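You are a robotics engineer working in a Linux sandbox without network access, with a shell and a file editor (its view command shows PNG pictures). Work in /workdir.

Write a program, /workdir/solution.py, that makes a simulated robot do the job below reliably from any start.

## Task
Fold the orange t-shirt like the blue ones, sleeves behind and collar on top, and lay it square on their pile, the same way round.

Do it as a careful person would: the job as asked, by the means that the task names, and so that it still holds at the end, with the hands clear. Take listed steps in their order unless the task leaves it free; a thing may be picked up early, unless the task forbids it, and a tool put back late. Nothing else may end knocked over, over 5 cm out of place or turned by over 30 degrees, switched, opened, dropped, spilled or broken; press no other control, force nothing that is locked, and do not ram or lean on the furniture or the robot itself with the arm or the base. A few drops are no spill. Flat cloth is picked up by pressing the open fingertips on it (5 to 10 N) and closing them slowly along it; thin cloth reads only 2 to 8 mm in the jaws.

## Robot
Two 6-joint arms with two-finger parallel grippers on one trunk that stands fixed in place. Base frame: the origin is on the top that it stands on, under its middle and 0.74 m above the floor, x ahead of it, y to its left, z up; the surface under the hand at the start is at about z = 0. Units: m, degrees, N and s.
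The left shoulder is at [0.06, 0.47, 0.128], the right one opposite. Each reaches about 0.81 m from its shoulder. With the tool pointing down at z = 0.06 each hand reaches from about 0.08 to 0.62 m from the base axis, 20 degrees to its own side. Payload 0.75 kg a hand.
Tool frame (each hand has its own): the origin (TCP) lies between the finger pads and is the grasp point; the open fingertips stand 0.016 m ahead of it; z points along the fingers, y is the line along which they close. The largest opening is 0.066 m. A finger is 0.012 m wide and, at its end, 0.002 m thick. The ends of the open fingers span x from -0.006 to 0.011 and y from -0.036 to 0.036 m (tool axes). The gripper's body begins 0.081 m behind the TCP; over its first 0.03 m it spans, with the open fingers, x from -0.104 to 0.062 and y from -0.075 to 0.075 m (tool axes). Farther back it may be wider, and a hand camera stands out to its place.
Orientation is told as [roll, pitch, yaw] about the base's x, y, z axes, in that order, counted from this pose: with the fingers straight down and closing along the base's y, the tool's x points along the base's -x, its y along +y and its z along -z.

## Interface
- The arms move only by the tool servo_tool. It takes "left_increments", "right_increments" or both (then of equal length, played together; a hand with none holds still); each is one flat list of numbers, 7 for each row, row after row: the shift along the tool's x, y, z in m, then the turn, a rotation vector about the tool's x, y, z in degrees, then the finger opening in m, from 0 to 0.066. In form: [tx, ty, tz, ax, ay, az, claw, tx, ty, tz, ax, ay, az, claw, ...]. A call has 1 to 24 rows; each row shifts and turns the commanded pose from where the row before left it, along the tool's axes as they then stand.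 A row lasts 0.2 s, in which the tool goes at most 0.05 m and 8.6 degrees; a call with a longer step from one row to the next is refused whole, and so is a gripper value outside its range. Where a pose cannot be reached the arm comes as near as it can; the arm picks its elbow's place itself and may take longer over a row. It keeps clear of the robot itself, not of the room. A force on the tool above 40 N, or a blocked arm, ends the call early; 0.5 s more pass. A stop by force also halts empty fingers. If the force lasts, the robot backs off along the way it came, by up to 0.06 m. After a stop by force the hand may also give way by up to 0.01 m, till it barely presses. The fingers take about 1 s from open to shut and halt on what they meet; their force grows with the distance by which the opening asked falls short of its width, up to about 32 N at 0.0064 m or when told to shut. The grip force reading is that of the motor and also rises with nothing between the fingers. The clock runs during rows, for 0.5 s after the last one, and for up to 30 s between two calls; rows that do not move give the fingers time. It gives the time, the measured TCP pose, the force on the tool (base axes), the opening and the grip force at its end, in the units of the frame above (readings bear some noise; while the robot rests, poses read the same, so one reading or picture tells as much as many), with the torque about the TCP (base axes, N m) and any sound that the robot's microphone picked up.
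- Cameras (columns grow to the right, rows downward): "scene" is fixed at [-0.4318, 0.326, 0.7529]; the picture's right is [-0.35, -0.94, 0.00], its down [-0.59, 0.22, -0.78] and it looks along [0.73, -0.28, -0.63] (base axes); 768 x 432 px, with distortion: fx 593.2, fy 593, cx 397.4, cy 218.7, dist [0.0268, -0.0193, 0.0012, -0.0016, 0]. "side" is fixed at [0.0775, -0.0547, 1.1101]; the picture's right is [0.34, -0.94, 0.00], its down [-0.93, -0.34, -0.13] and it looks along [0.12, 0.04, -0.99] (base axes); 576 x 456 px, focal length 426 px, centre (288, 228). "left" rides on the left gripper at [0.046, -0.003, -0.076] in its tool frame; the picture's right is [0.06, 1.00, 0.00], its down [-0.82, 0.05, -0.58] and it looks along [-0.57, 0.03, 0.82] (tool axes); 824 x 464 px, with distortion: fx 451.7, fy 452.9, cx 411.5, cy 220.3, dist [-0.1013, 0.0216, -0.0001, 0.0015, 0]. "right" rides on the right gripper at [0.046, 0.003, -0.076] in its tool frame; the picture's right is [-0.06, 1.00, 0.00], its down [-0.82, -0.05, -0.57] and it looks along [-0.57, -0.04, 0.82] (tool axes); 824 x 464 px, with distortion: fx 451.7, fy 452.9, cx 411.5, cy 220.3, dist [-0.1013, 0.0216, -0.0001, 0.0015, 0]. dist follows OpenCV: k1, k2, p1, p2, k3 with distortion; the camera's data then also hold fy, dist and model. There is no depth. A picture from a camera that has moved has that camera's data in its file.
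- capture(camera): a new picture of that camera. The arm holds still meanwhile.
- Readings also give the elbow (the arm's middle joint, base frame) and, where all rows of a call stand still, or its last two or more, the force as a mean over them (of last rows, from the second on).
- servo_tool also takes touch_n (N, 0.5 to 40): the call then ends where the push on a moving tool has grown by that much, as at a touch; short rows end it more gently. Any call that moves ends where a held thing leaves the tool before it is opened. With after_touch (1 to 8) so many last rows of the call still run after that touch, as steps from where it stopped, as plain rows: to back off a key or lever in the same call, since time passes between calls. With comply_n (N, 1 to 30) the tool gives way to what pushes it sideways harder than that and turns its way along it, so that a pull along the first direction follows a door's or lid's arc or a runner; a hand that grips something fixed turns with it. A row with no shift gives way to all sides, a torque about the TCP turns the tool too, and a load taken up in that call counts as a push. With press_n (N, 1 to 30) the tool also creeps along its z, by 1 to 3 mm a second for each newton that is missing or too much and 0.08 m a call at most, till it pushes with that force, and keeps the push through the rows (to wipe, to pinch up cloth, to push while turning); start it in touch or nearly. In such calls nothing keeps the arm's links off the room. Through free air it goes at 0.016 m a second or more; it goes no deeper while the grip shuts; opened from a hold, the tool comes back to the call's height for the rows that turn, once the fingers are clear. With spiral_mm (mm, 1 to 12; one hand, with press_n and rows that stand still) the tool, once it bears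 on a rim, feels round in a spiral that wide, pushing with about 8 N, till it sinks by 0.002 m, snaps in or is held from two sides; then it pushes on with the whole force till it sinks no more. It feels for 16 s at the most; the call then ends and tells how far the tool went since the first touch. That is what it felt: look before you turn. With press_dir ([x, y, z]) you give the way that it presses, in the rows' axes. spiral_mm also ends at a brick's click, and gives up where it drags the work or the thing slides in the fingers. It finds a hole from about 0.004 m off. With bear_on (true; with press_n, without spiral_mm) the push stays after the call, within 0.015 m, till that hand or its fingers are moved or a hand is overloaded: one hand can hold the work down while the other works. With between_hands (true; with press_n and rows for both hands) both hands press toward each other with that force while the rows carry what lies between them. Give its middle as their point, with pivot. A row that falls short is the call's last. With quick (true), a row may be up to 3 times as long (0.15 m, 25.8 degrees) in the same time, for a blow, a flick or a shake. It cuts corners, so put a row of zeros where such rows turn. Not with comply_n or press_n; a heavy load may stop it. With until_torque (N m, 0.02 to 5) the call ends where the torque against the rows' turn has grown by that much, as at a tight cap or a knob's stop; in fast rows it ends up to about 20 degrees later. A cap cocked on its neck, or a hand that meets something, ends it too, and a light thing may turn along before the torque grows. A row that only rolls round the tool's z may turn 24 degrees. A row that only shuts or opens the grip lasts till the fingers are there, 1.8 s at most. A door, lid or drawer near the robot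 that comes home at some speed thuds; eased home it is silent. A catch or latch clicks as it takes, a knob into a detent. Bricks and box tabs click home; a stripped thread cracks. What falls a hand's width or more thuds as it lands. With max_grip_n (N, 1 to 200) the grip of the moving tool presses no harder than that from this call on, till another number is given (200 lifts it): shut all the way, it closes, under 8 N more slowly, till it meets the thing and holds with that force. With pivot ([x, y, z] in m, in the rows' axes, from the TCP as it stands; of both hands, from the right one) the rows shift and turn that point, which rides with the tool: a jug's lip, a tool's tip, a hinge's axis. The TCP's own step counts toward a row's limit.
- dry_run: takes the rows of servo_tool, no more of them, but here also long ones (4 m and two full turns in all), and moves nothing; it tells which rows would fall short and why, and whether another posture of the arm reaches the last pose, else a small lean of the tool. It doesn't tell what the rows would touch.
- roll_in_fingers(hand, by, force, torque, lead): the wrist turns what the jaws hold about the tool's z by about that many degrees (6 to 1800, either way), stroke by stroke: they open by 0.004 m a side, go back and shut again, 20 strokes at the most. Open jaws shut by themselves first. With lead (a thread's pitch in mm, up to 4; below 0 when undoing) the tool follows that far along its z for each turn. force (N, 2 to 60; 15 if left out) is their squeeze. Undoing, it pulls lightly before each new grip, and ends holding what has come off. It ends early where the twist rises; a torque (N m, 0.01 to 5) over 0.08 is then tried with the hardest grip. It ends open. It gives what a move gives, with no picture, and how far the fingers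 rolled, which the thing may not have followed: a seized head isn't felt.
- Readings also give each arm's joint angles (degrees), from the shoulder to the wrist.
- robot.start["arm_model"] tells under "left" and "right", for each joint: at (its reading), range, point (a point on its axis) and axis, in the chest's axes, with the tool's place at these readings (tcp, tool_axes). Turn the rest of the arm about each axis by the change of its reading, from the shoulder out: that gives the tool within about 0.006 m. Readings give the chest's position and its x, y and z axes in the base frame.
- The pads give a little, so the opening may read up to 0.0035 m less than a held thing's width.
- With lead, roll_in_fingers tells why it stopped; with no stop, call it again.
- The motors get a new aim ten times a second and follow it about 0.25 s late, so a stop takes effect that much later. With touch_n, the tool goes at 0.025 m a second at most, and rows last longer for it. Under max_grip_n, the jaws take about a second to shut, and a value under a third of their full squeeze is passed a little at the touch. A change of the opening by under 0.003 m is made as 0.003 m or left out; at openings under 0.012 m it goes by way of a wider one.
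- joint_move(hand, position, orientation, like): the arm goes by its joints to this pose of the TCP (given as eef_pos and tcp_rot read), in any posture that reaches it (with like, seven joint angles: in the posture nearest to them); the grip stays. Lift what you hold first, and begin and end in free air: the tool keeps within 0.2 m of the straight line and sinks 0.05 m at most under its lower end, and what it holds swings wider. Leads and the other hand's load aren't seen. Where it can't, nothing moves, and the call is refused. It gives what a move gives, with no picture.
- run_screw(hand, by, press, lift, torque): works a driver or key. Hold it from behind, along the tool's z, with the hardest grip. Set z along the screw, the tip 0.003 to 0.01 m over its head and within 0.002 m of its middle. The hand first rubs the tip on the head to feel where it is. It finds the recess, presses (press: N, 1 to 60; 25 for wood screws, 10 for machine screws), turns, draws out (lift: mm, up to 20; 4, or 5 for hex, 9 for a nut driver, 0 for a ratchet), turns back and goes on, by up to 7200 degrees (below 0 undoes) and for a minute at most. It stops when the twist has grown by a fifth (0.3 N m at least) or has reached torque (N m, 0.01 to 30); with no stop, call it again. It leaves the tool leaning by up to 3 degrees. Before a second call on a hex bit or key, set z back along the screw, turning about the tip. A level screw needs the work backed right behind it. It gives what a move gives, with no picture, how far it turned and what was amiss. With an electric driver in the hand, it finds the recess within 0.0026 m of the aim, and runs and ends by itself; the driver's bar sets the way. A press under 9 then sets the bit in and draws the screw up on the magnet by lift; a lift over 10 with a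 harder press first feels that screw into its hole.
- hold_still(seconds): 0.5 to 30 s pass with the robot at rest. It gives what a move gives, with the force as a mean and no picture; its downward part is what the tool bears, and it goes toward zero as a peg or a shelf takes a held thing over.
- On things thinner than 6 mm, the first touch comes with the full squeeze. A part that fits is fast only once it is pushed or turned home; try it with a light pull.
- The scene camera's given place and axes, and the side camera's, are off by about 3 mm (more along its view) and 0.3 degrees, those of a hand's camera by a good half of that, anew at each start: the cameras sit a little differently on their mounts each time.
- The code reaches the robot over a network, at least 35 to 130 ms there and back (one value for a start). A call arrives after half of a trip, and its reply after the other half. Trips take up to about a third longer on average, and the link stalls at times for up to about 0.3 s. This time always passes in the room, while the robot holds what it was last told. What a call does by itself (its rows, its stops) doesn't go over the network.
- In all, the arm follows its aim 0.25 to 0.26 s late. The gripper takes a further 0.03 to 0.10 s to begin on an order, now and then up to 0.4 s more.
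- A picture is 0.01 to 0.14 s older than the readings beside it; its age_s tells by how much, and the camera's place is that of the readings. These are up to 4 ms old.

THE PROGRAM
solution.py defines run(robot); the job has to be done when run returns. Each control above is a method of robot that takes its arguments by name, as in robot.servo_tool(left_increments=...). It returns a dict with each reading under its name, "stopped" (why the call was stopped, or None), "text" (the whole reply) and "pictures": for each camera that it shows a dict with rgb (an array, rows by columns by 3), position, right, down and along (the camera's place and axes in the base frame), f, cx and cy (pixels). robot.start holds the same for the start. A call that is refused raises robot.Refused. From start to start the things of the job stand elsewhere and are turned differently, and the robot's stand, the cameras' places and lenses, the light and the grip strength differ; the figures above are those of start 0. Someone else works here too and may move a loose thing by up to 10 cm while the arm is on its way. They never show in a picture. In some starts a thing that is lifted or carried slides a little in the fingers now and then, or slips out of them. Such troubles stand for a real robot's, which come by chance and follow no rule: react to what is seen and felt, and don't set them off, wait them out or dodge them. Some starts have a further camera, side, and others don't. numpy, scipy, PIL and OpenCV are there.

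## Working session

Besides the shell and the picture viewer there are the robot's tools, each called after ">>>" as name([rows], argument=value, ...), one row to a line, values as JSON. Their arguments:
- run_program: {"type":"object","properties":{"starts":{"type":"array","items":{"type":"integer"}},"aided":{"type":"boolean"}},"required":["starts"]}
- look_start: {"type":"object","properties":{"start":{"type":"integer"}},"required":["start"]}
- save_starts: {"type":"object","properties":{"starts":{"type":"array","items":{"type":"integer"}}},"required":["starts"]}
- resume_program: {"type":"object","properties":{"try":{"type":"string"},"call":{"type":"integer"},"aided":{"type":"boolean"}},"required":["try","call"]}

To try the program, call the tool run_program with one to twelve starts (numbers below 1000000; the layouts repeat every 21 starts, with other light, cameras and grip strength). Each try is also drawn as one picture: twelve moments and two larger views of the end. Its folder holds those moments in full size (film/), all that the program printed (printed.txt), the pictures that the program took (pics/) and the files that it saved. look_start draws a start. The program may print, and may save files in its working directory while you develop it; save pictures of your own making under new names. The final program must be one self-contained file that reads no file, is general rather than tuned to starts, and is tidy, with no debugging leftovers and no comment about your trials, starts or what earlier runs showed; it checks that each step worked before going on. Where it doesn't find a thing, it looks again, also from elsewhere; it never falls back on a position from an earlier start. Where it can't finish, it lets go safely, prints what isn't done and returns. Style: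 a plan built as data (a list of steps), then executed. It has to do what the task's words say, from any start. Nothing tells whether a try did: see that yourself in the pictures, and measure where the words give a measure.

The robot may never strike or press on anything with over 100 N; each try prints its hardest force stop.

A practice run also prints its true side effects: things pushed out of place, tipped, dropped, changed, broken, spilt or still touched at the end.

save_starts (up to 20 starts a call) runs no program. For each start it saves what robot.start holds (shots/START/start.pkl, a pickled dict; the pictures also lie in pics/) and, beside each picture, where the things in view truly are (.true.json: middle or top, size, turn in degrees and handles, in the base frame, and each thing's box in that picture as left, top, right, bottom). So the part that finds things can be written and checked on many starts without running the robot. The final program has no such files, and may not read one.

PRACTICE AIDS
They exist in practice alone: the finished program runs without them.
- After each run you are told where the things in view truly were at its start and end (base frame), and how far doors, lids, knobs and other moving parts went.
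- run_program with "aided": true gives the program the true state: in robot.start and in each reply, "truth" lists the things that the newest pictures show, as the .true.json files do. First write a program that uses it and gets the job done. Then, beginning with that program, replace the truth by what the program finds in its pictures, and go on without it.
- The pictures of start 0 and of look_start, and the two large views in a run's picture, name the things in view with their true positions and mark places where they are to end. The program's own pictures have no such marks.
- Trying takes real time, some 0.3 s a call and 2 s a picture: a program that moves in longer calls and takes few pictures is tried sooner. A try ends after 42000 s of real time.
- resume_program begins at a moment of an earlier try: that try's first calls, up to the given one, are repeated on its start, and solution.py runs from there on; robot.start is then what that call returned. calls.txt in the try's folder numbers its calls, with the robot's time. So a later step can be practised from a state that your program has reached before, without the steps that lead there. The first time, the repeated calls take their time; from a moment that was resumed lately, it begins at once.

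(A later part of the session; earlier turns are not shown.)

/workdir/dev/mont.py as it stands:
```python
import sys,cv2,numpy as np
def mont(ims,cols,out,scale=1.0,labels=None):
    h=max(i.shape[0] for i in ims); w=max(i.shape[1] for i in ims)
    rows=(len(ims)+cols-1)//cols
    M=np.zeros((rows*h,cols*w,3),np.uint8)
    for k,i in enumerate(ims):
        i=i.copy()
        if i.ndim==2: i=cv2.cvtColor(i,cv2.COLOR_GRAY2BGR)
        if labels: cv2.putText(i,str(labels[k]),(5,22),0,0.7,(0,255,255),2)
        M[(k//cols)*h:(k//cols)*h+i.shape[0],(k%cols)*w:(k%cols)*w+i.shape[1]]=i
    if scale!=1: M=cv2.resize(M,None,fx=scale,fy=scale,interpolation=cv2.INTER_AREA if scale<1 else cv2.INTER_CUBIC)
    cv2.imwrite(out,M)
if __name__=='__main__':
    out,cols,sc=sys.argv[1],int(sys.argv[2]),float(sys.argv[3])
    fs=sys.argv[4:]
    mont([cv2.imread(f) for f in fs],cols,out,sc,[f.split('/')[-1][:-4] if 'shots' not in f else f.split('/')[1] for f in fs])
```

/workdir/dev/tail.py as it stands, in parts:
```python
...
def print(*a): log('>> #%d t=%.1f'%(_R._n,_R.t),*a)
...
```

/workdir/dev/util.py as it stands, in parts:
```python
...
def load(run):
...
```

```bash
cd /workdir; cat src/d_job.py
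```

```text
# ---------------------------------------------------------------- looking

class Job:
    """What is known of the shirt and the pile, and what has been done so far."""

    def __init__(self, robot):
        self.arms = Arms(robot)
        self.cameras = [name for name in ("side", "scene") if name in robot.start["pictures"]]
        self.shirt = self.pile = None
        self.pile_from_above = False
        self.taken = []      # the steps begun since the shirt was last drawn out
        self.left_at = {}    # where the last finished step left a "tip", the "neck", the "crease" or the "package"
        self.draws = 0       # times drawn out in a row
        self.missed = []     # places where a pinch caught nothing

    def look(self):
        self.arms.park()
        fixed = {name: self.arms.picture(name) for name in self.cameras}
        self.look_at_shirt(fixed, PILE_TOP + 0.012 if "package" in self.left_at else 0.005)
        if "package" not in self.left_at:
            self.look_at_pile(fixed)
        self.arms.park()

    def look_at_shirt(self, fixed, z):
        """Map the shirt from above; the hands' cameras fill in what the fixed one can't see."""
        maps = {name: picture.read(picture.orange, GRID, z) for name, picture in fixed.items()}
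        seen, viewed = maps.get("side", np.zeros(CELLS)), np.zeros(CELLS, bool)
        for _ in range(5):
            known = filled(seen, maps["scene"])
            shirt = largest(known > 0.5)
            if shirt.sum() * CELL ** 2 < 0.008:
                shirt = abs(GRID - WORK_MIDDLE) < 0.3
            blind = GRID[largest(grown(shirt, 0.012) & unseen(seen) & ~viewed)]
            if len(blind) < 100:
                break
            place = blind[np.argmin(abs(blind - blind.mean()))]
            picture = self.arms.view(place)
            picture.align(known, z)
            seen = filled(seen, picture.read(picture.orange, GRID, z))
            viewed |= abs(GRID - place) < 0.06
        self.shirt = Shirt(filled(seen, maps["scene"]))

    def look_at_pile(self, fixed):
        self.pile_from_above = False
        for name, picture in fixed.items():
            pile = find_pile(picture)
            if pile:
                self.pile, self.pile_from_above = pile, name == "side"
                return
        for place in PILE_SEARCH:
            self.pile = self.pile or find_pile(self.arms.view(place))
        if not self.pile:
            raise Trouble("the blue pile is not in sight")

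    def survey_pile(self):
        """Measure the pile from two heights, which shows how far the hand's camera aims off."""
        heights = np.array([0.46, 0.27])
        pictures = [self.arms.view(self.pile.origin, height) for height in heights]
        self.arms.park()
        high, low = (find_pile(picture) for picture in pictures)
        if not (high and low):
            raise Trouble("the blue pile is not in sight")
        share = (heights[1] - PILE_TOP) / (heights[0] - heights[1])
        self.pile = Frame(low.origin + share * (low.origin - high.origin), unit(low.axis + high.axis))

    def pinch(self, choices):
        return self.arms.pinch(self.shirt, choices, self.pile)


# ---------------------------------------------------------------- how the shirt lies
# Each of these gives what its step needs to know, or None where the shirt doesn't lie that way.

def tips(job):
    """Points of the outline, those farthest from where the shirt was last held first."""
    outline = job.shirt.outline
    distance = abs(outline - job.left_at.get("tip", job.shirt.places.mean()))
    for place in job.missed:
        distance[abs(outline - place) < 0.04] *= 0.7
    found = []
    for tip in outline[np.argsort(-distance)]:
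        if all(abs(tip - other) > 0.04 for other in found):
            found.append(tip)
    return found


def long_ends(job):
    """The two ends of a shirt that lies long enough for them to be corners."""
    outline = job.shirt.outline
    distance = abs(outline[:, None] - outline)
    if distance.max() > (0.39 if job.draws > 1 else 0.42):
        return outline[list(np.unravel_index(distance.argmax(), distance.shape))]
    return None


def shoulders(job, arc=0.135):
    """Places on the shoulders to the left and the right of the neck as seen from above, and the neck."""
    outline = job.shirt.neck(job.left_at.get("neck"))
    if outline is None:
        return None
    steps = round(arc / OUTLINE_STEP)
    left, right = (job.shirt.inside(outline[i], 0.021) for i in (steps, -steps))
    return (left, right, outline[0]) if abs(left - right) > 0.17 else None


def own_shoulders(job):
    """The shirt's own left and right shoulder, once it is known which face is up."""
    found = shoulders(job, 0.15)
    if found is None:
        return None
    left, right, neck = found
    chest = Frame(neck, -1j * unit(left - right))(PRINT)
    if np.sum(abs(job.shirt.white - chest) < 0.08) * CELL ** 2 < 0.0006:
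        if abs(neck - job.left_at.get("neck", np.inf)) > 0.06:
            return None
        left, right = right, left
    return (left, right) if abs(line_direction(left - right) - 90) < 118 else None


def spread_frame(job):
    """The frame, at the print, of a shirt spread face up with its collar far; and its half width."""
    shirt = job.shirt
    if shirt.print is None:
        return None
    frame, stations = Frame(shirt.print, 1), np.arange(-0.22, -0.095, 0.01)
    for _ in range(3):
        own = frame.own(shirt.places)
        sides = np.array([span(own, along=along) for along in stations])
        slope, offset = np.polyfit(stations, sides.mean(1), 1)
        frame = Frame(frame(1j * offset), frame.axis * unit(1 + 1j * slope))
    own, half_widths = frame.own(shirt.places), np.diff(sides)[:, 0] / 2
    ends = np.array([span(own, across=across) for across in (-0.06, 0.06)])
    checks = [abs(angle(frame.axis)) < 30,
              abs(half_widths - HALF_WIDTH).max() < 0.022,
              abs(frame.own(shirt.print).imag - PRINT.imag) < 0.025,
              abs(ends - [-0.26, 0.14]).max() < 0.045]
    return (frame, np.median(half_widths)) if all(checks) else None


def halved_frame(job):
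    """The frame, at the crease, of a shirt with its hem folded behind; and its length."""
    shirt = job.shirt
    if shirt.print is None or "crease" not in job.left_at:
        return None
    frame, stations = Frame(shirt.print, FOLD_PLACE.axis), np.arange(-0.09, 0.091, 0.01)
    for _ in range(3):
        own = frame.own(shirt.places)
        slope, offset = np.polyfit(stations, [span(own, across=across)[0] for across in stations], 1)
        frame = Frame(frame(offset), frame.axis * unit(1 - 1j * slope))
    own = frame.own(shirt.places)
    sides = np.median([span(own, along=along) for along in (0.02, 0.025, 0.03)], 0)
    middle = (sides.mean() - PRINT.imag) / 2
    length = np.mean([span(own, across=middle + across)[1] for across in (-0.055, 0.055)])
    checks = [abs(angle(frame.axis / FOLD_PLACE.axis)) < 25,
              abs(sides - middle - [-HALF_WIDTH, HALF_WIDTH]).max() < 0.04,
              abs(frame.own(shirt.print).real - HALF_LINE) < 0.03,
              abs(length - PILE_LENGTH) < 0.022]
    return (Frame(frame(1j * middle), frame.axis), length) if all(checks) else None


def lies_on_pile(job):
    """Whether the shirt lies face up on the pile with its edges on the pile's."""
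    if "package" not in job.left_at or job.shirt.print is None:
        return False
    own, half = job.pile.own(job.shirt.places), np.array([[PILE_LENGTH], [PILE_WIDTH]]) * [-0.5, 0.5]
    edges = [np.median([span(own, across=across) for across in (-0.06, -0.045, 0.045, 0.06)], 0),
             np.median([span(own, along=along) for along in (-0.08, -0.04, 0, 0.04)], 0)]
    beyond = np.maximum(abs(own.real) - half[0, 1], abs(own.imag) - half[1, 1]).max()
    return abs(edges - half).max() < 0.025 and beyond < 0.035


# ---------------------------------------------------------------- the steps
# Each is given what the look found, and returns where it has left which part of the shirt.

def pair(left, right, middle, direction, opening=0.036):
    """Pinches for both hands on a line that will be carried to a middle and a direction."""
    grips = {}
    for hand, place, side in zip(HANDS, (left, right), (0.14, -0.14)):
        swing = angle((middle + side * heading(direction) - SHOULDER[hand]) / (place - SHOULDER[hand]))
        grips[hand] = Grip(place, left - right, opening, spin=direction - line_direction(left - right) - swing)
    return grips


def either_way(one, other, middle, direction):
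    """Both ways to share two places between the hands, that which needs less turning first."""
    orders = sorted([(one, other), (other, one)],
                    key=lambda order: abs(line_direction(order[0] - order[1]) - 60 - direction / 3))
    return [pair(*order, middle, direction) for order in orders
            if abs(line_direction(order[0] - order[1]) - 90) < 125]


def trail(arms, hand):
    """Hang the shirt from one hand and lay it out long."""
    over = HANG_PLACE[hand]
    arms.move({hand: [shifted(arms.sent[hand], [0, 0, 0.1]), pose_at((over + WORK_MIDDLE) / 2, 0.38, 20),
                      pose_at(over, 0.58, 45)]}, rest=1)
    arms.check_hold([hand])
    arms.move({hand: [pose_at(TRAIL_END, 0.03, 35)]})
    arms.release([hand], 0.035)
    return {"tip": TRAIL_END}


def draw_out(job, tips):
    def grip(tip):
        place = job.shirt.inside(tip)
        own = job.pile.own(place)
        inner = job.pile(own.real.clip(-0.085, 0.085) + 1j * own.imag.clip(-0.065, 0.065))
        if abs(place - inner) < 0.035 and on_grid(job.shirt.seen, [inner])[0] > 0.5:
            return Grip(inner, place - tip, 0.04, z=PILE_TOP + 0.01)
        return Grip(place, place - tip, 0.04)

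    job.taken, job.draws = [], job.draws + 1
    job.missed.append(tips[0])
    hand, = job.pinch({hand: grip(tip)} for hand in HANDS for tip in tips[:8])
    job.missed.clear()
    return trail(job.arms, hand)


def open_by_ends(job, ends):
    lane = 0.16j
    one, other = (job.shirt.inside(end) for end in ends)
    hold = Hold(job.arms, job.pinch(either_way(one, other, 0.2 + lane, 90)))
    hold.length = 0.32
    hold.go((hold.middle, hold.direction, 0.16), (0.21 + lane, 90, 0.41), rest=1)
    hold.go((0.14 + lane, 90, 0.34), (0.41 + lane, 90, 0.08), (0.48 + lane, 90, 0.025))
    job.arms.release(HANDS, 0.035)
    return {}


def lay_chest_open(job, shoulders):
    """Lay the shirt across the table, where its face shows and either hand reaches either shoulder."""
    end = 0.31 + 1j * max(0.05, job.pile(PILE_OUTLINE).imag.max() + 0.09)
    hold = Hold(job.arms, job.pinch(either_way(*shoulders[:2], end, 0)))
    hold.length = max(hold.length, 0.215) + 0.018
    hold.go((hold.middle, hold.direction, 0.14), (0.31 + 0.15j, 0, 0.42), rest=1)
    hold.go((0.31 + 0.15j, 0, 0.37), (0.31 + 0.29j, 0, 0.23), (end + 0.06j, 0, 0.06), (end, 0, 0.02))
    job.arms.release(HANDS)
    return {"neck": end - 0.045j}


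def spread(job, shoulders):
    lane = 0.18j
    hold = Hold(job.arms, job.pinch([pair(*shoulders, 0.3 + lane, 90)]))
    hold.length = max(hold.length, 0.24) + 0.02
    hold.go((hold.middle, hold.direction, 0.14), (0.22 + lane, 90, 0.43), rest=1)
    hold.go((0.11 + lane, 90, 0.39), (0.40 + lane, 90, 0.085), (0.485 + lane, 90, 0.02))
    job.arms.release(HANDS)
    return {"neck": 0.535 + lane}


def fold_hem_behind(job, found):
    """Hang the shirt over its middle line and lay it down with the hem half underneath."""
    frame, half_width = found
    pile = FOLD_PLACE.own(job.pile(PILE_OUTLINE))
    place = Frame(FOLD_PLACE(np.clip(pile.real.max() + 0.04, 0, 0.04)), FOLD_PLACE.axis)
    direction = angle(place.axis) + 90
    sides = frame(-HALF_LINE + (half_width - 0.018) * np.array([1j, -1j]))
    hold = Hold(job.arms, job.pinch([pair(*sides, place.origin, direction, 0.034)]))
    hold.length += 0.02
    hold.go((hold.middle, hold.direction, 0.12), (place(0.255), direction, 0.25), rest=1)
    hold.go((place(0.25), direction, 0.208), (place(0.06), direction, 0.058, -15, -20),
            (place(0.005), direction, 0.017, -25, -40), step=0.035)
    job.arms.release(HANDS, 0.02)
    return {"crease": place.origin}


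def lay_on_pile(job, found):
    """Hang the shirt from its left fold line and lay it on the pile so that both sides turn under."""
    frame, length = found
    if not job.pile_from_above:
        job.survey_pile()
    crease_end, collar_end = 0.025, length - 0.056
    hold = Hold(job.arms, job.pinch([{
        "left": Grip(frame(collar_end + 1j * FOLD_LINE), frame.axis, 0.04, -12),
        "right": Grip(frame(crease_end + 1j * FOLD_LINE), frame.axis, 0.048, 22)}]))
    hold.length += 0.018
    over, way = zigzag(Frame(job.pile((crease_end + collar_end - length) / 2), job.pile.axis), hold.length)
    hold.go((hold.middle - 0.06j * frame.axis, hold.direction, 0.2), *over, rest=1)
    hold.trim()
    job.left_at = {"package": job.pile.origin}
    hold.go(*way, step=0.025)
    job.arms.release(HANDS)
    return job.left_at


def zigzag(target, length):
    """Waypoints to beside the pile, and on over it with as long a drag as the left arm allows."""
    across = np.arange(-0.165, 0.1, 0.005)
    furthest = across[np.argmax(abs(target(0.03 + length / 2 + 1j * across) - SHOULDER["left"]) < 0.8)]
    share = np.clip((furthest - SHORT_DRAG[:, 1].min()) / (LONG_DRAG - SHORT_DRAG)[2, 1], 0, 1)
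    way = []
    for along, left, right, z, *rolls in SHORT_DRAG + share * (LONG_DRAG - SHORT_DRAG):
        left, right = max(left, furthest), max(right, furthest - 0.035)
        skew = np.degrees(np.arcsin((left - right) / length))
        way.append((target(along + 0.5j * (left + right)), angle(target.axis) + skew, PILE_TOP + z, *rolls))
    beside = target(0.03 + 0.1j)
    ahead = beside + max(0, 0.21 - beside.real)
    return [(ahead, angle(target.axis), PILE_TOP + 0.32)], way


# ---------------------------------------------------------------- the plan

# After each look the last step is taken whose `find` gives something and that has tries left.
Step = namedtuple("Step", "name find act tries")
PLAN = [
    Step("draw the shirt out", tips, draw_out, 1),
    Step("open it by its ends", long_ends, open_by_ends, 2),
    Step("lay its chest open", shoulders, lay_chest_open, 2),
    Step("spread it face up", own_shoulders, spread, 3),
    Step("fold the hem behind", spread_frame, fold_hem_behind, 3),
    Step("lay it on the pile with the sleeves behind", halved_frame, lay_on_pile, 3),
]
MOST_STEPS = 30


def take_next_step(job):
    for step in reversed(PLAN):
        found = step.find(job) if job.taken.count(step) < step.tries else None
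        if found is not None:
            print(step.name)
            job.taken.append(step)
            if step is not PLAN[0]:
                job.draws = 0
            job.left_at = step.act(job, found)
            return


def let_go(job):
    """Put down whatever the hands still hold, and take them clear."""
    arms = job.arms
    for _ in range(4):
        try:
            carrier = [hand for hand in HANDS if arms.holds(hand) and arms.sent[hand][2] > 0.06][:1]
            others = [hand for hand in HANDS if hand not in carrier and not arms.is_parked(hand)]
            if others:
                arms.release(others, 0.035)
                arms.park(others)
            if carrier:
                job.left_at = {}
                job.left_at = trail(arms, *carrier)
            arms.park()
            return
        except (Trouble, arms.robot.Refused) as trouble:
            print(f"  while letting go: {trouble}")


def run(robot):
    job = Job(robot)
    for count in range(MOST_STEPS + 1):
        try:
            job.look()
            if lies_on_pile(job):
                print("The shirt lies folded on the pile.")
                return
            if count < MOST_STEPS:
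                take_next_step(job)
        except (Trouble, robot.Refused) as trouble:
            print(f"  {trouble}")
            let_go(job)
    print("Not done: the shirt does not lie neatly folded on the pile.")
```

```bash
cd /workdir; cat dev/tail.py; cat dev/zt.py; cat dev/util.py; cat dev/fake2.py
```

```text
# ---- development logging
exec(r'''
import pickle as _pickle, time as _time, os as _os
np.set_printoptions(precision=3,suppress=True,linewidth=200); cv2.setNumThreads(1)
_LOG=open('log.txt','w'); _T0=_time.time()
START_NO=int(_os.getcwd().split('start')[-1].split('_')[0]) if 'start' in _os.getcwd() else 0
def log(*a):
    _LOG.write(' '.join(map(str,a))+'\n'); _LOG.flush()
class Logged:
    STD=('time:','left_','right_','chest','left joints','right joints','stops so far')
    def __init__(s,r): s._r=r; s.start=r.start; s.Refused=r.Refused; s._n=0; s._f=open('log.pkl','wb'); s.truth=None; s.pile=None; s.t=0; s._w('start',{},r.start)
    def _w(s,name,kw,rep):
        d={k:v for k,v in rep.items() if k!='pictures'}
        if rep.get('pictures'): d['pictures']={c:{k:(v if k!='rgb' else cv2.imencode('.jpg',v,[1,95])[1]) for k,v in p.items()} for c,p in rep['pictures'].items()}
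        for o in rep.get('truth') or []:
            if 'orange' in o['name']: s.truth=o
            if 'blue' in o['name'] and o['centre'][2]>.02: s.pile=o
        s.t=rep.get('time',s.t)
        _pickle.dump((s._n,name,kw,d),s._f); s._f.flush()
    def mark(s,tag,**kw):
        _pickle.dump((s._n,'mark',tag,dict(kw,truth_now=s.truth,pile_now=s.pile)),s._f); s._f.flush()
        o=s.truth
        log('#%d t=%.1f real=%.0f'%(s._n,s.t,_time.time()-_T0),tag,('top %s open %s'%(o.get('top_z'),o['lies_open'])) if o else '')
    def __getattr__(s,name):
        f=getattr(s._r,name)
        def g(**kw):
            try: rep=f(**kw)
            except s.Refused as e:
                log('  #%d %s REFUSED %s'%(s._n+1,name,e)); raise
            s._n+=1; s._w(name,kw,rep)
            ex=[l for l in rep['text'].split('\n') if not l.startswith(s.STD) and 'every row is in reach' not in l]
            if ex and name!='capture': log('  !! #%d %s: %s'%(s._n,name,' | '.join(ex)[:330]))
            return rep
        return g
def print(*a): log('>> #%d t=%.1f'%(_R._n,_R.t),*a)
def _after(cls,name,f):
    old=getattr(cls,name)
    def new(*a,**k):
        r=old(*a,**k); f(r,*a,**k); return r
    setattr(cls,name,new)
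def _show(arms,tag,hands=HANDS):
    for h in hands:
        m=arms.measured(h); L=arms.reading
        log('    %s #%d t=%.1f'%(tag,_R._n,L['time']),h,m[:3],np.round(m[3:6]),'err',np.round((m-arms.sent[h])[:3]*1000),'F',L[h+'_wrist_force'],'op',L[h+'_opening'],L[h+'_gripper_force'])
def _looked(r,job):
    _R.mark('look',seen=np.round(job.shirt.seen*100).astype(np.int8),pile=tuple(job.pile),left_at=dict(job.left_at))
    t=_R.pile; e=''
    if t: T=Frame(below(t['centre']),heading(t['yaw']+90)); e='err %s %.1f'%(np.round(T.own(job.pile.origin)*1000),angle(job.pile.axis/T.axis))
    log('    pile',np.round(job.pile.origin,3),round(angle(job.pile.axis),1),job.pile_from_above,e)
_after(Job,'look',_looked)
_after(Job,'survey_pile',lambda r,job:log('    surveyed',np.round(job.pile.origin,3),round(angle(job.pile.axis),1),_R.pile and (_R.pile['centre'],_R.pile['yaw']+90)))
_after(Picture,'shift_of',lambda r,*a:log('    shift',np.round(r[0]*1000),'agree %.2f'%r[1]))
_after(Arms,'view',lambda r,arms,place,*a:log('    view',np.round(place,3),a))
_after(Arms,'press',lambda r,arms,grips:(_R.mark('grips',grips={h:tuple(g) for h,g in grips.items()}),_show(arms,'press',grips)))
def _gone(r,hold,*a,**k):
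    _show(hold.arms,'hold'); _R.capture(camera='scene'); _R.mark('hang')
_after(Hold,'go',_gone)
_check=Arms.check_hold
def _checked(arms,hands):
    if not all(arms.holds(h) for h in hands): _show(arms,'lost',hands)
    _check(arms,hands)
Arms.check_hold=_checked
_run=run
def run(robot):
    global _R
    _R=Logged(robot)
    try: _run(_R)
    except Exception:
        import traceback; log(traceback.format_exc()); raise
''')
def _run(robot):
    job=Job(robot); arms=job.arms
    job.look(); job.survey_pile()
    t=robot.pile; job.pile=Frame(below(t['centre']),heading(t['yaw']+90)) if t else job.pile
    Arms.check_hold=lambda *a:None
    F=FOLD_PLACE; grips={"left": Grip(F(.175+.095j), F.axis, 0.04, -12),"right": Grip(F(.025+.095j), F.axis, 0.048, 22)}
    ways=arms.approach(grips,job.pile); arms.move({h:[opened(w[0],0)] for h,w in ways.items()},quick=True)
    hold=Hold(arms,grips); hold.length=.168
    over,way=zigzag(Frame(job.pile(-.015),job.pile.axis),hold.length)
    try:
        hold.go((hold.middle-.06j*F.axis,hold.direction,.2),*over,rest=1); hold.trim()
        for w in (way[:1],way[1:3],way[3:5],way[5:]):
            log('  way',np.round(job.pile.own(w[-1][0]),3),np.round(w[-1][1:],3)); hold.go(*w,step=.035)
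        arms.release(HANDS); arms.park()
    except Trouble as e: log('TROUBLE',e); _show(arms,'stop')
import pickle,cv2,numpy as np,json,sys
sys.path.insert(0,'/workdir/dev')
from mont import mont
np.set_printoptions(precision=3,suppress=True,linewidth=200)
def load(run):
    out=[]
    with open(run+'/log.pkl','rb') as f:
        while True:
            try: n,name,kw,d=pickle.load(f)
            except EOFError: break
            if isinstance(d,dict):
                for c,p in (d.get('pictures') or {}).items():
                    p['rgb']=cv2.imdecode(p['rgb'],1)
            out.append((n,name,kw,d))
    return out
def project(pic,P):
    d=np.asarray(P,float)-pic['position']
    z=d@pic['along']; z=np.where(z>1e-3,z,np.nan); x=d@pic['right']/z; y=d@pic['down']/z
    if 'dist' in pic:
        k1,k2,p1,p2,k3=pic['dist']; r=x*x+y*y; g=1+k1*r+k2*r*r+k3*r**3
        g=np.where(r<2,g,np.nan)
        x,y=x*g+2*p1*x*y+p2*(r+2*x*x),y*g+p1*(r+2*y*y)+2*p2*x*y
    return np.stack([x*pic['f']+pic['cx'],y*pic.get('fy',pic['f'])+pic['cy']],-1)
def ortho(pic,z=0,res=.002,x=(-.2,.7),y=(-.65,.85)):
    X,Y=np.meshgrid(np.arange(x[1],x[0],-res),np.arange(y[1],y[0],-res),indexing='ij')
    uv=np.nan_to_num(project(pic,np.stack([X,Y,X*0+z],-1)),nan=-9).astype(np.float32)
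    im=cv2.remap(pic['rgb'],uv[...,0],uv[...,1],cv2.INTER_LINEAR)[...,::-1].copy()
    return im
def grid(im,res=.002,x=(-.2,.7),y=(-.65,.85)):
    for a in np.arange(-.2,.9,.1):
        for b in np.arange(-.7,.9,.1):
            cv2.drawMarker(im,(int(round((y[1]-b)/res)),int(round((x[1]-a)/res))),(0,255,255) if abs(a)>1e-6 or abs(b)>1e-6 else (0,0,255),0,5,1)
    return im
"""dry check of solution.py: a kinematic stand-in that shows a series of still states"""
import sys,os,time; sys.path.insert(0,'/workdir/dev')
from util import *
from scipy.spatial.transform import Rotation as Rot
R0=np.diag([-1.,1,-1])
def states(spec):
    out=[]
    for run,tags in spec:
        last={}
        for k,name,kw,d in load('/workdir/runs/'+run):
            if name!='mark': last.update(d.get('pictures') or {})
            if name=='start' and 'start' in tags or name=='mark' and kw in tags: out.append(dict(last))
    return out
class Fake:
    class Refused(Exception): pass
    def __init__(s,S):
        s.S=S; s.k=-1; s.rep=dict(pickle.load(open('/workdir/shots/7/start.pkl','rb'))); s.start=dict(s.rep); s.rep['pictures']={}
        s.P={h:(np.array(s.rep[h+'_eef_pos']),Rot.from_euler('xyz',s.rep[h+'_tcp_rot'],degrees=True).as_matrix()@R0) for h in('left','right')}
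    def capture(s,camera):
        if camera=='side': s.k=min(s.k+1,len(s.S)-1)
        return dict(s.rep,pictures={camera:s.S[s.k]['scene' if camera=='scene' else 'side']},text='')
    def dry_run(s,**kw): return {'text':'every row is in reach','stopped':None}
    def joint_move(s,hand,position,orientation,like):
        print('   resync',np.array(position)-s.P[hand][0]); s.P[hand]=np.array(position),Rot.from_euler('xyz',orientation,degrees=True).as_matrix()@R0; return dict(s.rep,text='',stopped=None)
    def servo_tool(s,**kw):
        r=dict(s.rep,text='',stopped=None,pictures={})
        for h in s.P:
            if h+'_increments' not in kw: continue
            p,R=s.P[h]; rows=np.reshape(kw[h+'_increments'],(-1,7)); k=3 if kw.get('quick') else 1
            assert np.isfinite(rows).all() and np.linalg.norm(rows[:,:3],axis=1).max()<=.05*k and np.linalg.norm(rows[:,3:6],axis=1).max()<=8.6*k and len(rows)<=24,rows
            for w in rows: p=p+R@w[:3]; R=R@Rot.from_rotvec(w[3:6],degrees=True).as_matrix()
            s.P[h]=p,R; q=p-[0,0,.02*np.hypot(p[0]-.06,abs(p[1]-(.47 if h=='left' else -.47)))]
            r[h+'_eef_pos']=list(q); r[h+'_tcp_rot']=list(Rot.from_matrix(R@R0).as_euler('xyz',degrees=True)); r[h+'_opening']=max(.003,w[6]); r[h+'_wrist_force']=[0,0,12. if q[2]<.015 else 0]; r[h+'_gripper_force']=30
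        r['time']=s.rep['time']+.5+.2*len(rows); s.rep=r; return r
if __name__=='__main__':
    S=states([('007_start7',('start','lay1','two0')),('007_start1',('two1',)),('007_start7',('two2',)),('029_start7',('half',)),('035_start7',('done',))])
    D="/tmp/999_start0"; os.makedirs(D,exist_ok=True); f=Fake(S); os.chdir(D); sys.path.insert(0,'/workdir'); import solution; t=time.process_time(); solution.run(f); print('cpu',time.process_time()-t); print(open('log.txt').read())
```

```bash
cd /workdir; ls runs | tail -30; ls runs/036_* | head -40; cat dev/film.py; cat dev/sheet.py
```

```text
018_start7
019_start7
020_start7
021_start7
022_start7
023_start7
024_start7
025_start7
026_start7
027_start7
028_start7
029_start7
030_start7
031_start7
032_start7
033_start7
034_start7
035_start7
036_start1
036_start11
036_start12
036_start14
036_start15
036_start16
036_start17
036_start20
036_start3
036_start4
036_start5
036_start8
runs/036_start1:
calls.txt
film
film.png
log.pkl
log.txt
pics
printed.txt
solution.py

runs/036_start11:
calls.txt
film
film.png
log.pkl
log.txt
pics
printed.txt
solution.py

runs/036_start12:
calls.txt
film
film.png
log.pkl
log.txt
pics
printed.txt
solution.py

runs/036_start14:
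calls.txt
film
film.png
log.pkl
log.txt
pics
printed.txt
solution.py

"""film.py out.png cols run... : close views of each mark"""
import sys; sys.path.insert(0,'/workdir/dev')
from util import *
def om(rgb): f=rgb.astype(float); return (f[...,0]-f[...,1])/(f.sum(-1)+30)>.17
S=360
def near(rgb,w):
    ys,xs=np.nonzero(om(rgb))
    if not len(xs): return cv2.resize(rgb[...,::-1],(S,S))
    cx,cy=int(np.median(xs)),int(np.median(ys)); y0=min(max(cy-w,0),rgb.shape[0]-2*w); x0=min(max(cx-w,0),rgb.shape[1]-2*w)
    return cv2.resize(rgb[y0:y0+2*w,x0:x0+2*w,::-1],(S,S),interpolation=cv2.INTER_CUBIC)
def film(run,skip=('begin','strip')):
    last={}; out=[]
    for n,name,kw,d in load(run):
        if name!='mark': last.update(d.get('pictures') or {}); continue
        if kw in skip: continue
        if kw.startswith('close'): out.append((kw,near(last['right']['rgb'],232))); continue
        if kw.startswith('hang'): out.append((kw,near(last['scene']['rgb'],140))); continue
        t=d.get('truth_now'); c=t['centre']; h=.17 if kw.startswith(('done','package')) else .29; res=2*h/S
        im=cv2.resize(ortho(last['side'],c[2],res,(c[0]-h,c[0]+h),(c[1]-h,c[1]+h)),(S,S))
        for p,col in zip(t['own_corners']+[t['neck']],[(255,0,0),(255,0,0),(0,200,0),(0,200,0),(255,0,255)]): cv2.circle(im,(int((c[1]+h-p[1])/res),int((c[0]+h-p[0])/res)),3,col,-1)
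        if kw.startswith('done'):
            pl=[o for o in d.get('pile',[])] or [(.232,-.139,28)]
            x,y,an=pl[0]; u=np.array([np.cos(np.radians(an)),np.sin(np.radians(an))]); v=np.array([-u[1],u[0]]); k=np.linspace(.16,-.16,S)
            P=np.array([x,y])+k[:,None,None]*u+k[None,:,None]*v; uv=project(last['side'],np.dstack([P,P[...,0]*0+.055])).astype(np.float32)
            rgb=cv2.remap(last['side']['rgb'],uv[...,0],uv[...,1],cv2.INTER_CUBIC); m=om(rgb); im=rgb[...,::-1].copy(); px=lambda t:int(round((.16-t)/.32*(S-1)))
            cv2.rectangle(im,(px(.0945),px(.1145)),(px(-.0945),px(-.1145)),(0,255,255),1)
            for p,col in zip(t['own_corners']+[t['neck']],[(255,0,0),(255,0,0),(0,200,0),(0,200,0),(255,0,255)]): q=np.array(p[:2])-[x,y]; cv2.circle(im,(px(q@v),px(q@u)),3,col,-1)
            ex=lambda r:(k[r].max(),k[r].min()) if r.any() else (np.nan,np.nan)
            print(run,kw,'top',t.get('top_z'),'open',t['lies_open'],'\n  b',np.array([ex(m[px(a)]) for a in(.08,.04,0,-.04,-.08)]).T.round(3).tolist(),'\n  a',np.array([ex(m[:,px(a)]) for a in(.07,.035,0,-.035,-.07)]).T.round(3).tolist())
        out.append((kw,im))
        if kw.startswith(('done','package','strip')): out.append((kw,near(last['scene']['rgb'],95 if kw[0]!='s' else 140)))
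    return out
if __name__=='__main__':
    r=sum([film(x) for x in sys.argv[3:]],[]); mont([x[1] for x in r],int(sys.argv[2]),sys.argv[1],1,[x[0] for x in r])
import sys,glob; sys.path.insert(0,'/workdir/dev')
from util import *
XR,YR=(-.05,.65),(-.25,.5)
def px(p,res): return (int(round((YR[1]-p[1])/res)),int(round((XR[1]-p[0])/res)))
def marks(run,cam='side',res=.002):
    L=load(run); last={}; out=[]
    for n,name,kw,d in L:
        if name=='mark':
            if kw.startswith('hang'): continue
            im=ortho(last[cam],.004,res,XR,YR); t=d.get('truth_now')
            if t:
                for p,c in zip(t['own_corners']+[t['neck']],[(255,0,0),(255,0,0),(0,200,0),(0,200,0),(255,0,255)]): cv2.circle(im,px(p,res),3,c,-1)
            out.append((run.split('start')[-1]+' '+kw,im))
        else: last.update(d.get('pictures') or {})
    return out
if __name__=='__main__':
    runs=sorted(glob.glob('runs/%s_start*'%sys.argv[1]),key=lambda r:int(r.split('start')[-1].split('_')[0]))
    a,b=int(sys.argv[2]),int(sys.argv[3]); rows=[marks(r) for r in runs[a:b]]; n=max(map(len,rows))
    ims=[];lab=[]
    for r in rows:
        r=r+[('',r[0][1]*0)]*(n-len(r)); ims+=[x[1] for x in r]; lab+=[x[0] for x in r]
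    mont(ims,n,sys.argv[4],float(sys.argv[5]) if len(sys.argv)>5 else 1,lab)
```

```bash
cd /workdir; ls runs/036_start3/pics; cat runs/036_start3/log.txt; cat dev/mont.py; python3 - <<'E'
import sys; sys.path.insert(0,'dev')
from util import *
ims=[]
for r in ('036_start3','036_start4'):
    for n,name,kw,d in load('runs/'+r):
        if name=='capture' and kw['camera'] in('left','right'):
            p=d['pictures'][kw['camera']]; ims.append(p['rgb'][...,::-1].copy()); print(r,n,kw,p['position'],p['along'],p['down'])
mont(ims[:4],2,'view/a.png',.7,['']*4)
E
```

```text
000_left.json
000_left.png
000_right.json
000_right.png
000_scene.json
000_scene.png
000_side.json
000_side.png
004_side.json
004_side.png
005_scene.json
005_scene.png
007_right.json
007_right.png
010_right.json
010_right.png
017_scene.json
017_scene.png
019_scene.json
019_scene.png
021_scene.json
021_scene.png
023_scene.json
023_scene.png
025_scene.json
025_scene.png
#5 t=3.9 real=4 look top 0.071 open 0.2
    pile (0.229-0.242j) -14.4 True err (-6+8j) -0.4
    view (0.229-0.242j) (np.float64(0.46),)
    view (0.229-0.242j) (np.float64(0.27),)
    surveyed (0.237-0.258j) -12.3 ([0.233, -0.251, 0.031], -14.0)
    hold #14 t=21.8 left [ 0.358 -0.18   0.359] [74. -9. 49.] err [ 5. -2. -3.] F [5.0, -6.4, 5.1] op 0.0 25.8
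    hold #14 t=21.8 right [ 0.188 -0.131  0.356] [ -1. -22. -85.] err [-3.  6. -6.] F [-0.6, -1.2, -7.5] op 0.0 25.7
#15 t=21.8 real=19 hang top 0.071 open 0.2
  way (0.015+0.04j) [-14.      0.319   0.      0.   ]
    hold #16 t=23.7 left [ 0.335 -0.236  0.318] [ 83. -10.  52.] err [ 1. -2. -4.] F [-8.9, 13.9, -0.1] op 0.0 26.1
    hold #16 t=23.7 right [ 0.179 -0.198  0.325] [  2. -22. -82.] err [0. 3. 0.] F [2.2, 9.4, 7.7] op 0.0 25.5
#17 t=23.7 real=21 hang top 0.071 open 0.2
  way (0.015-0.022j) [-1.975  0.219  0.     0.   ]
    hold #18 t=26.0 left [ 0.323 -0.28   0.217] [ 91. -11.  66.] err [ 2. -3. -5.] F [1.4, -0.9, -1.6] op 0.0 25.7
    hold #18 t=26.0 right [ 0.161 -0.279  0.227] [  8. -20. -65.] err [0. 0. 2.] F [2.4, 4.6, 3.8] op 0.0 26.0
#19 t=26.0 real=23 hang top 0.071 open 0.2
  way -0.012j [ -8.877   0.102 -15.      0.   ]
    hold #20 t=28.2 left [ 0.305 -0.273  0.102] [ 73. -17.  59.] err [-2.  1. -3.] F [-7.6, 11.9, 5.7] op 0.0 25.9
    hold #20 t=28.2 right [ 0.15  -0.258  0.114] [  4. -21. -78.] err [ 1. -2.  5.] F [1.6, -0.2, 5.4] op 0.0 26.1
#21 t=28.2 real=25 hang top 0.071 open 0.2
  way (-0.015+0.091j) [-18.438   0.062 -45.    -10.   ]
    hold #22 t=30.2 left [ 0.315 -0.181  0.064] [ 47. -37.  52.] err [-1.  2. -1.] F [-5.3, 8.1, 1.8] op 0.0 25.8
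    hold #22 t=30.2 right [ 0.162 -0.143  0.069] [-12. -22. -94.] err [-2. -5.  1.] F [-1.5, -9.8, -1.7] op 0.0 25.4
#23 t=30.2 real=27 hang top 0.071 open 0.2
import sys,cv2,numpy as np
def mont(ims,cols,out,scale=1.0,labels=None):
    h=max(i.shape[0] for i in ims); w=max(i.shape[1] for i in ims)
    rows=(len(ims)+cols-1)//cols
    M=np.zeros((rows*h,cols*w,3),np.uint8)
    for k,i in enumerate(ims):
        i=i.copy()
        if i.ndim==2: i=cv2.cvtColor(i,cv2.COLOR_GRAY2BGR)
        if labels: cv2.putText(i,str(labels[k]),(5,22),0,0.7,(0,255,255),2)
        M[(k//cols)*h:(k//cols)*h+i.shape[0],(k%cols)*w:(k%cols)*w+i.shape[1]]=i
    if scale!=1: M=cv2.resize(M,None,fx=scale,fy=scale,interpolation=cv2.INTER_AREA if scale<1 else cv2.INTER_CUBIC)
    cv2.imwrite(out,M)
if __name__=='__main__':
    out,cols,sc=sys.argv[1],int(sys.argv[2]),float(sys.argv[3])
    fs=sys.argv[4:]
    mont([cv2.imread(f) for f in fs],cols,out,sc,[f.split('/')[-1][:-4] if 'shots' not in f else f.split('/')[1] for f in fs])
036_start3 7 {'camera': 'right'} [ 0.244 -0.232  0.459] [-0.113  0.239 -0.964] [-0.801 -0.596 -0.054]
036_start3 9 {'camera': 'right'} [ 0.243 -0.233  0.273] [-0.123  0.23  -0.965] [-0.799 -0.6   -0.041]
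036_start4 7 {'camera': 'left'} [0.083 0.077 0.52 ] [ 0.176 -0.131 -0.976] [ 0.156  0.982 -0.104]
036_start4 10 {'camera': 'right'} [ 0.107 -0.172  0.457] [-0.22   0.093 -0.971] [-0.424 -0.905  0.009]
036_start4 12 {'camera': 'right'} [ 0.108 -0.172  0.273] [-0.224  0.043 -0.974] [-0.422 -0.905  0.057]
```

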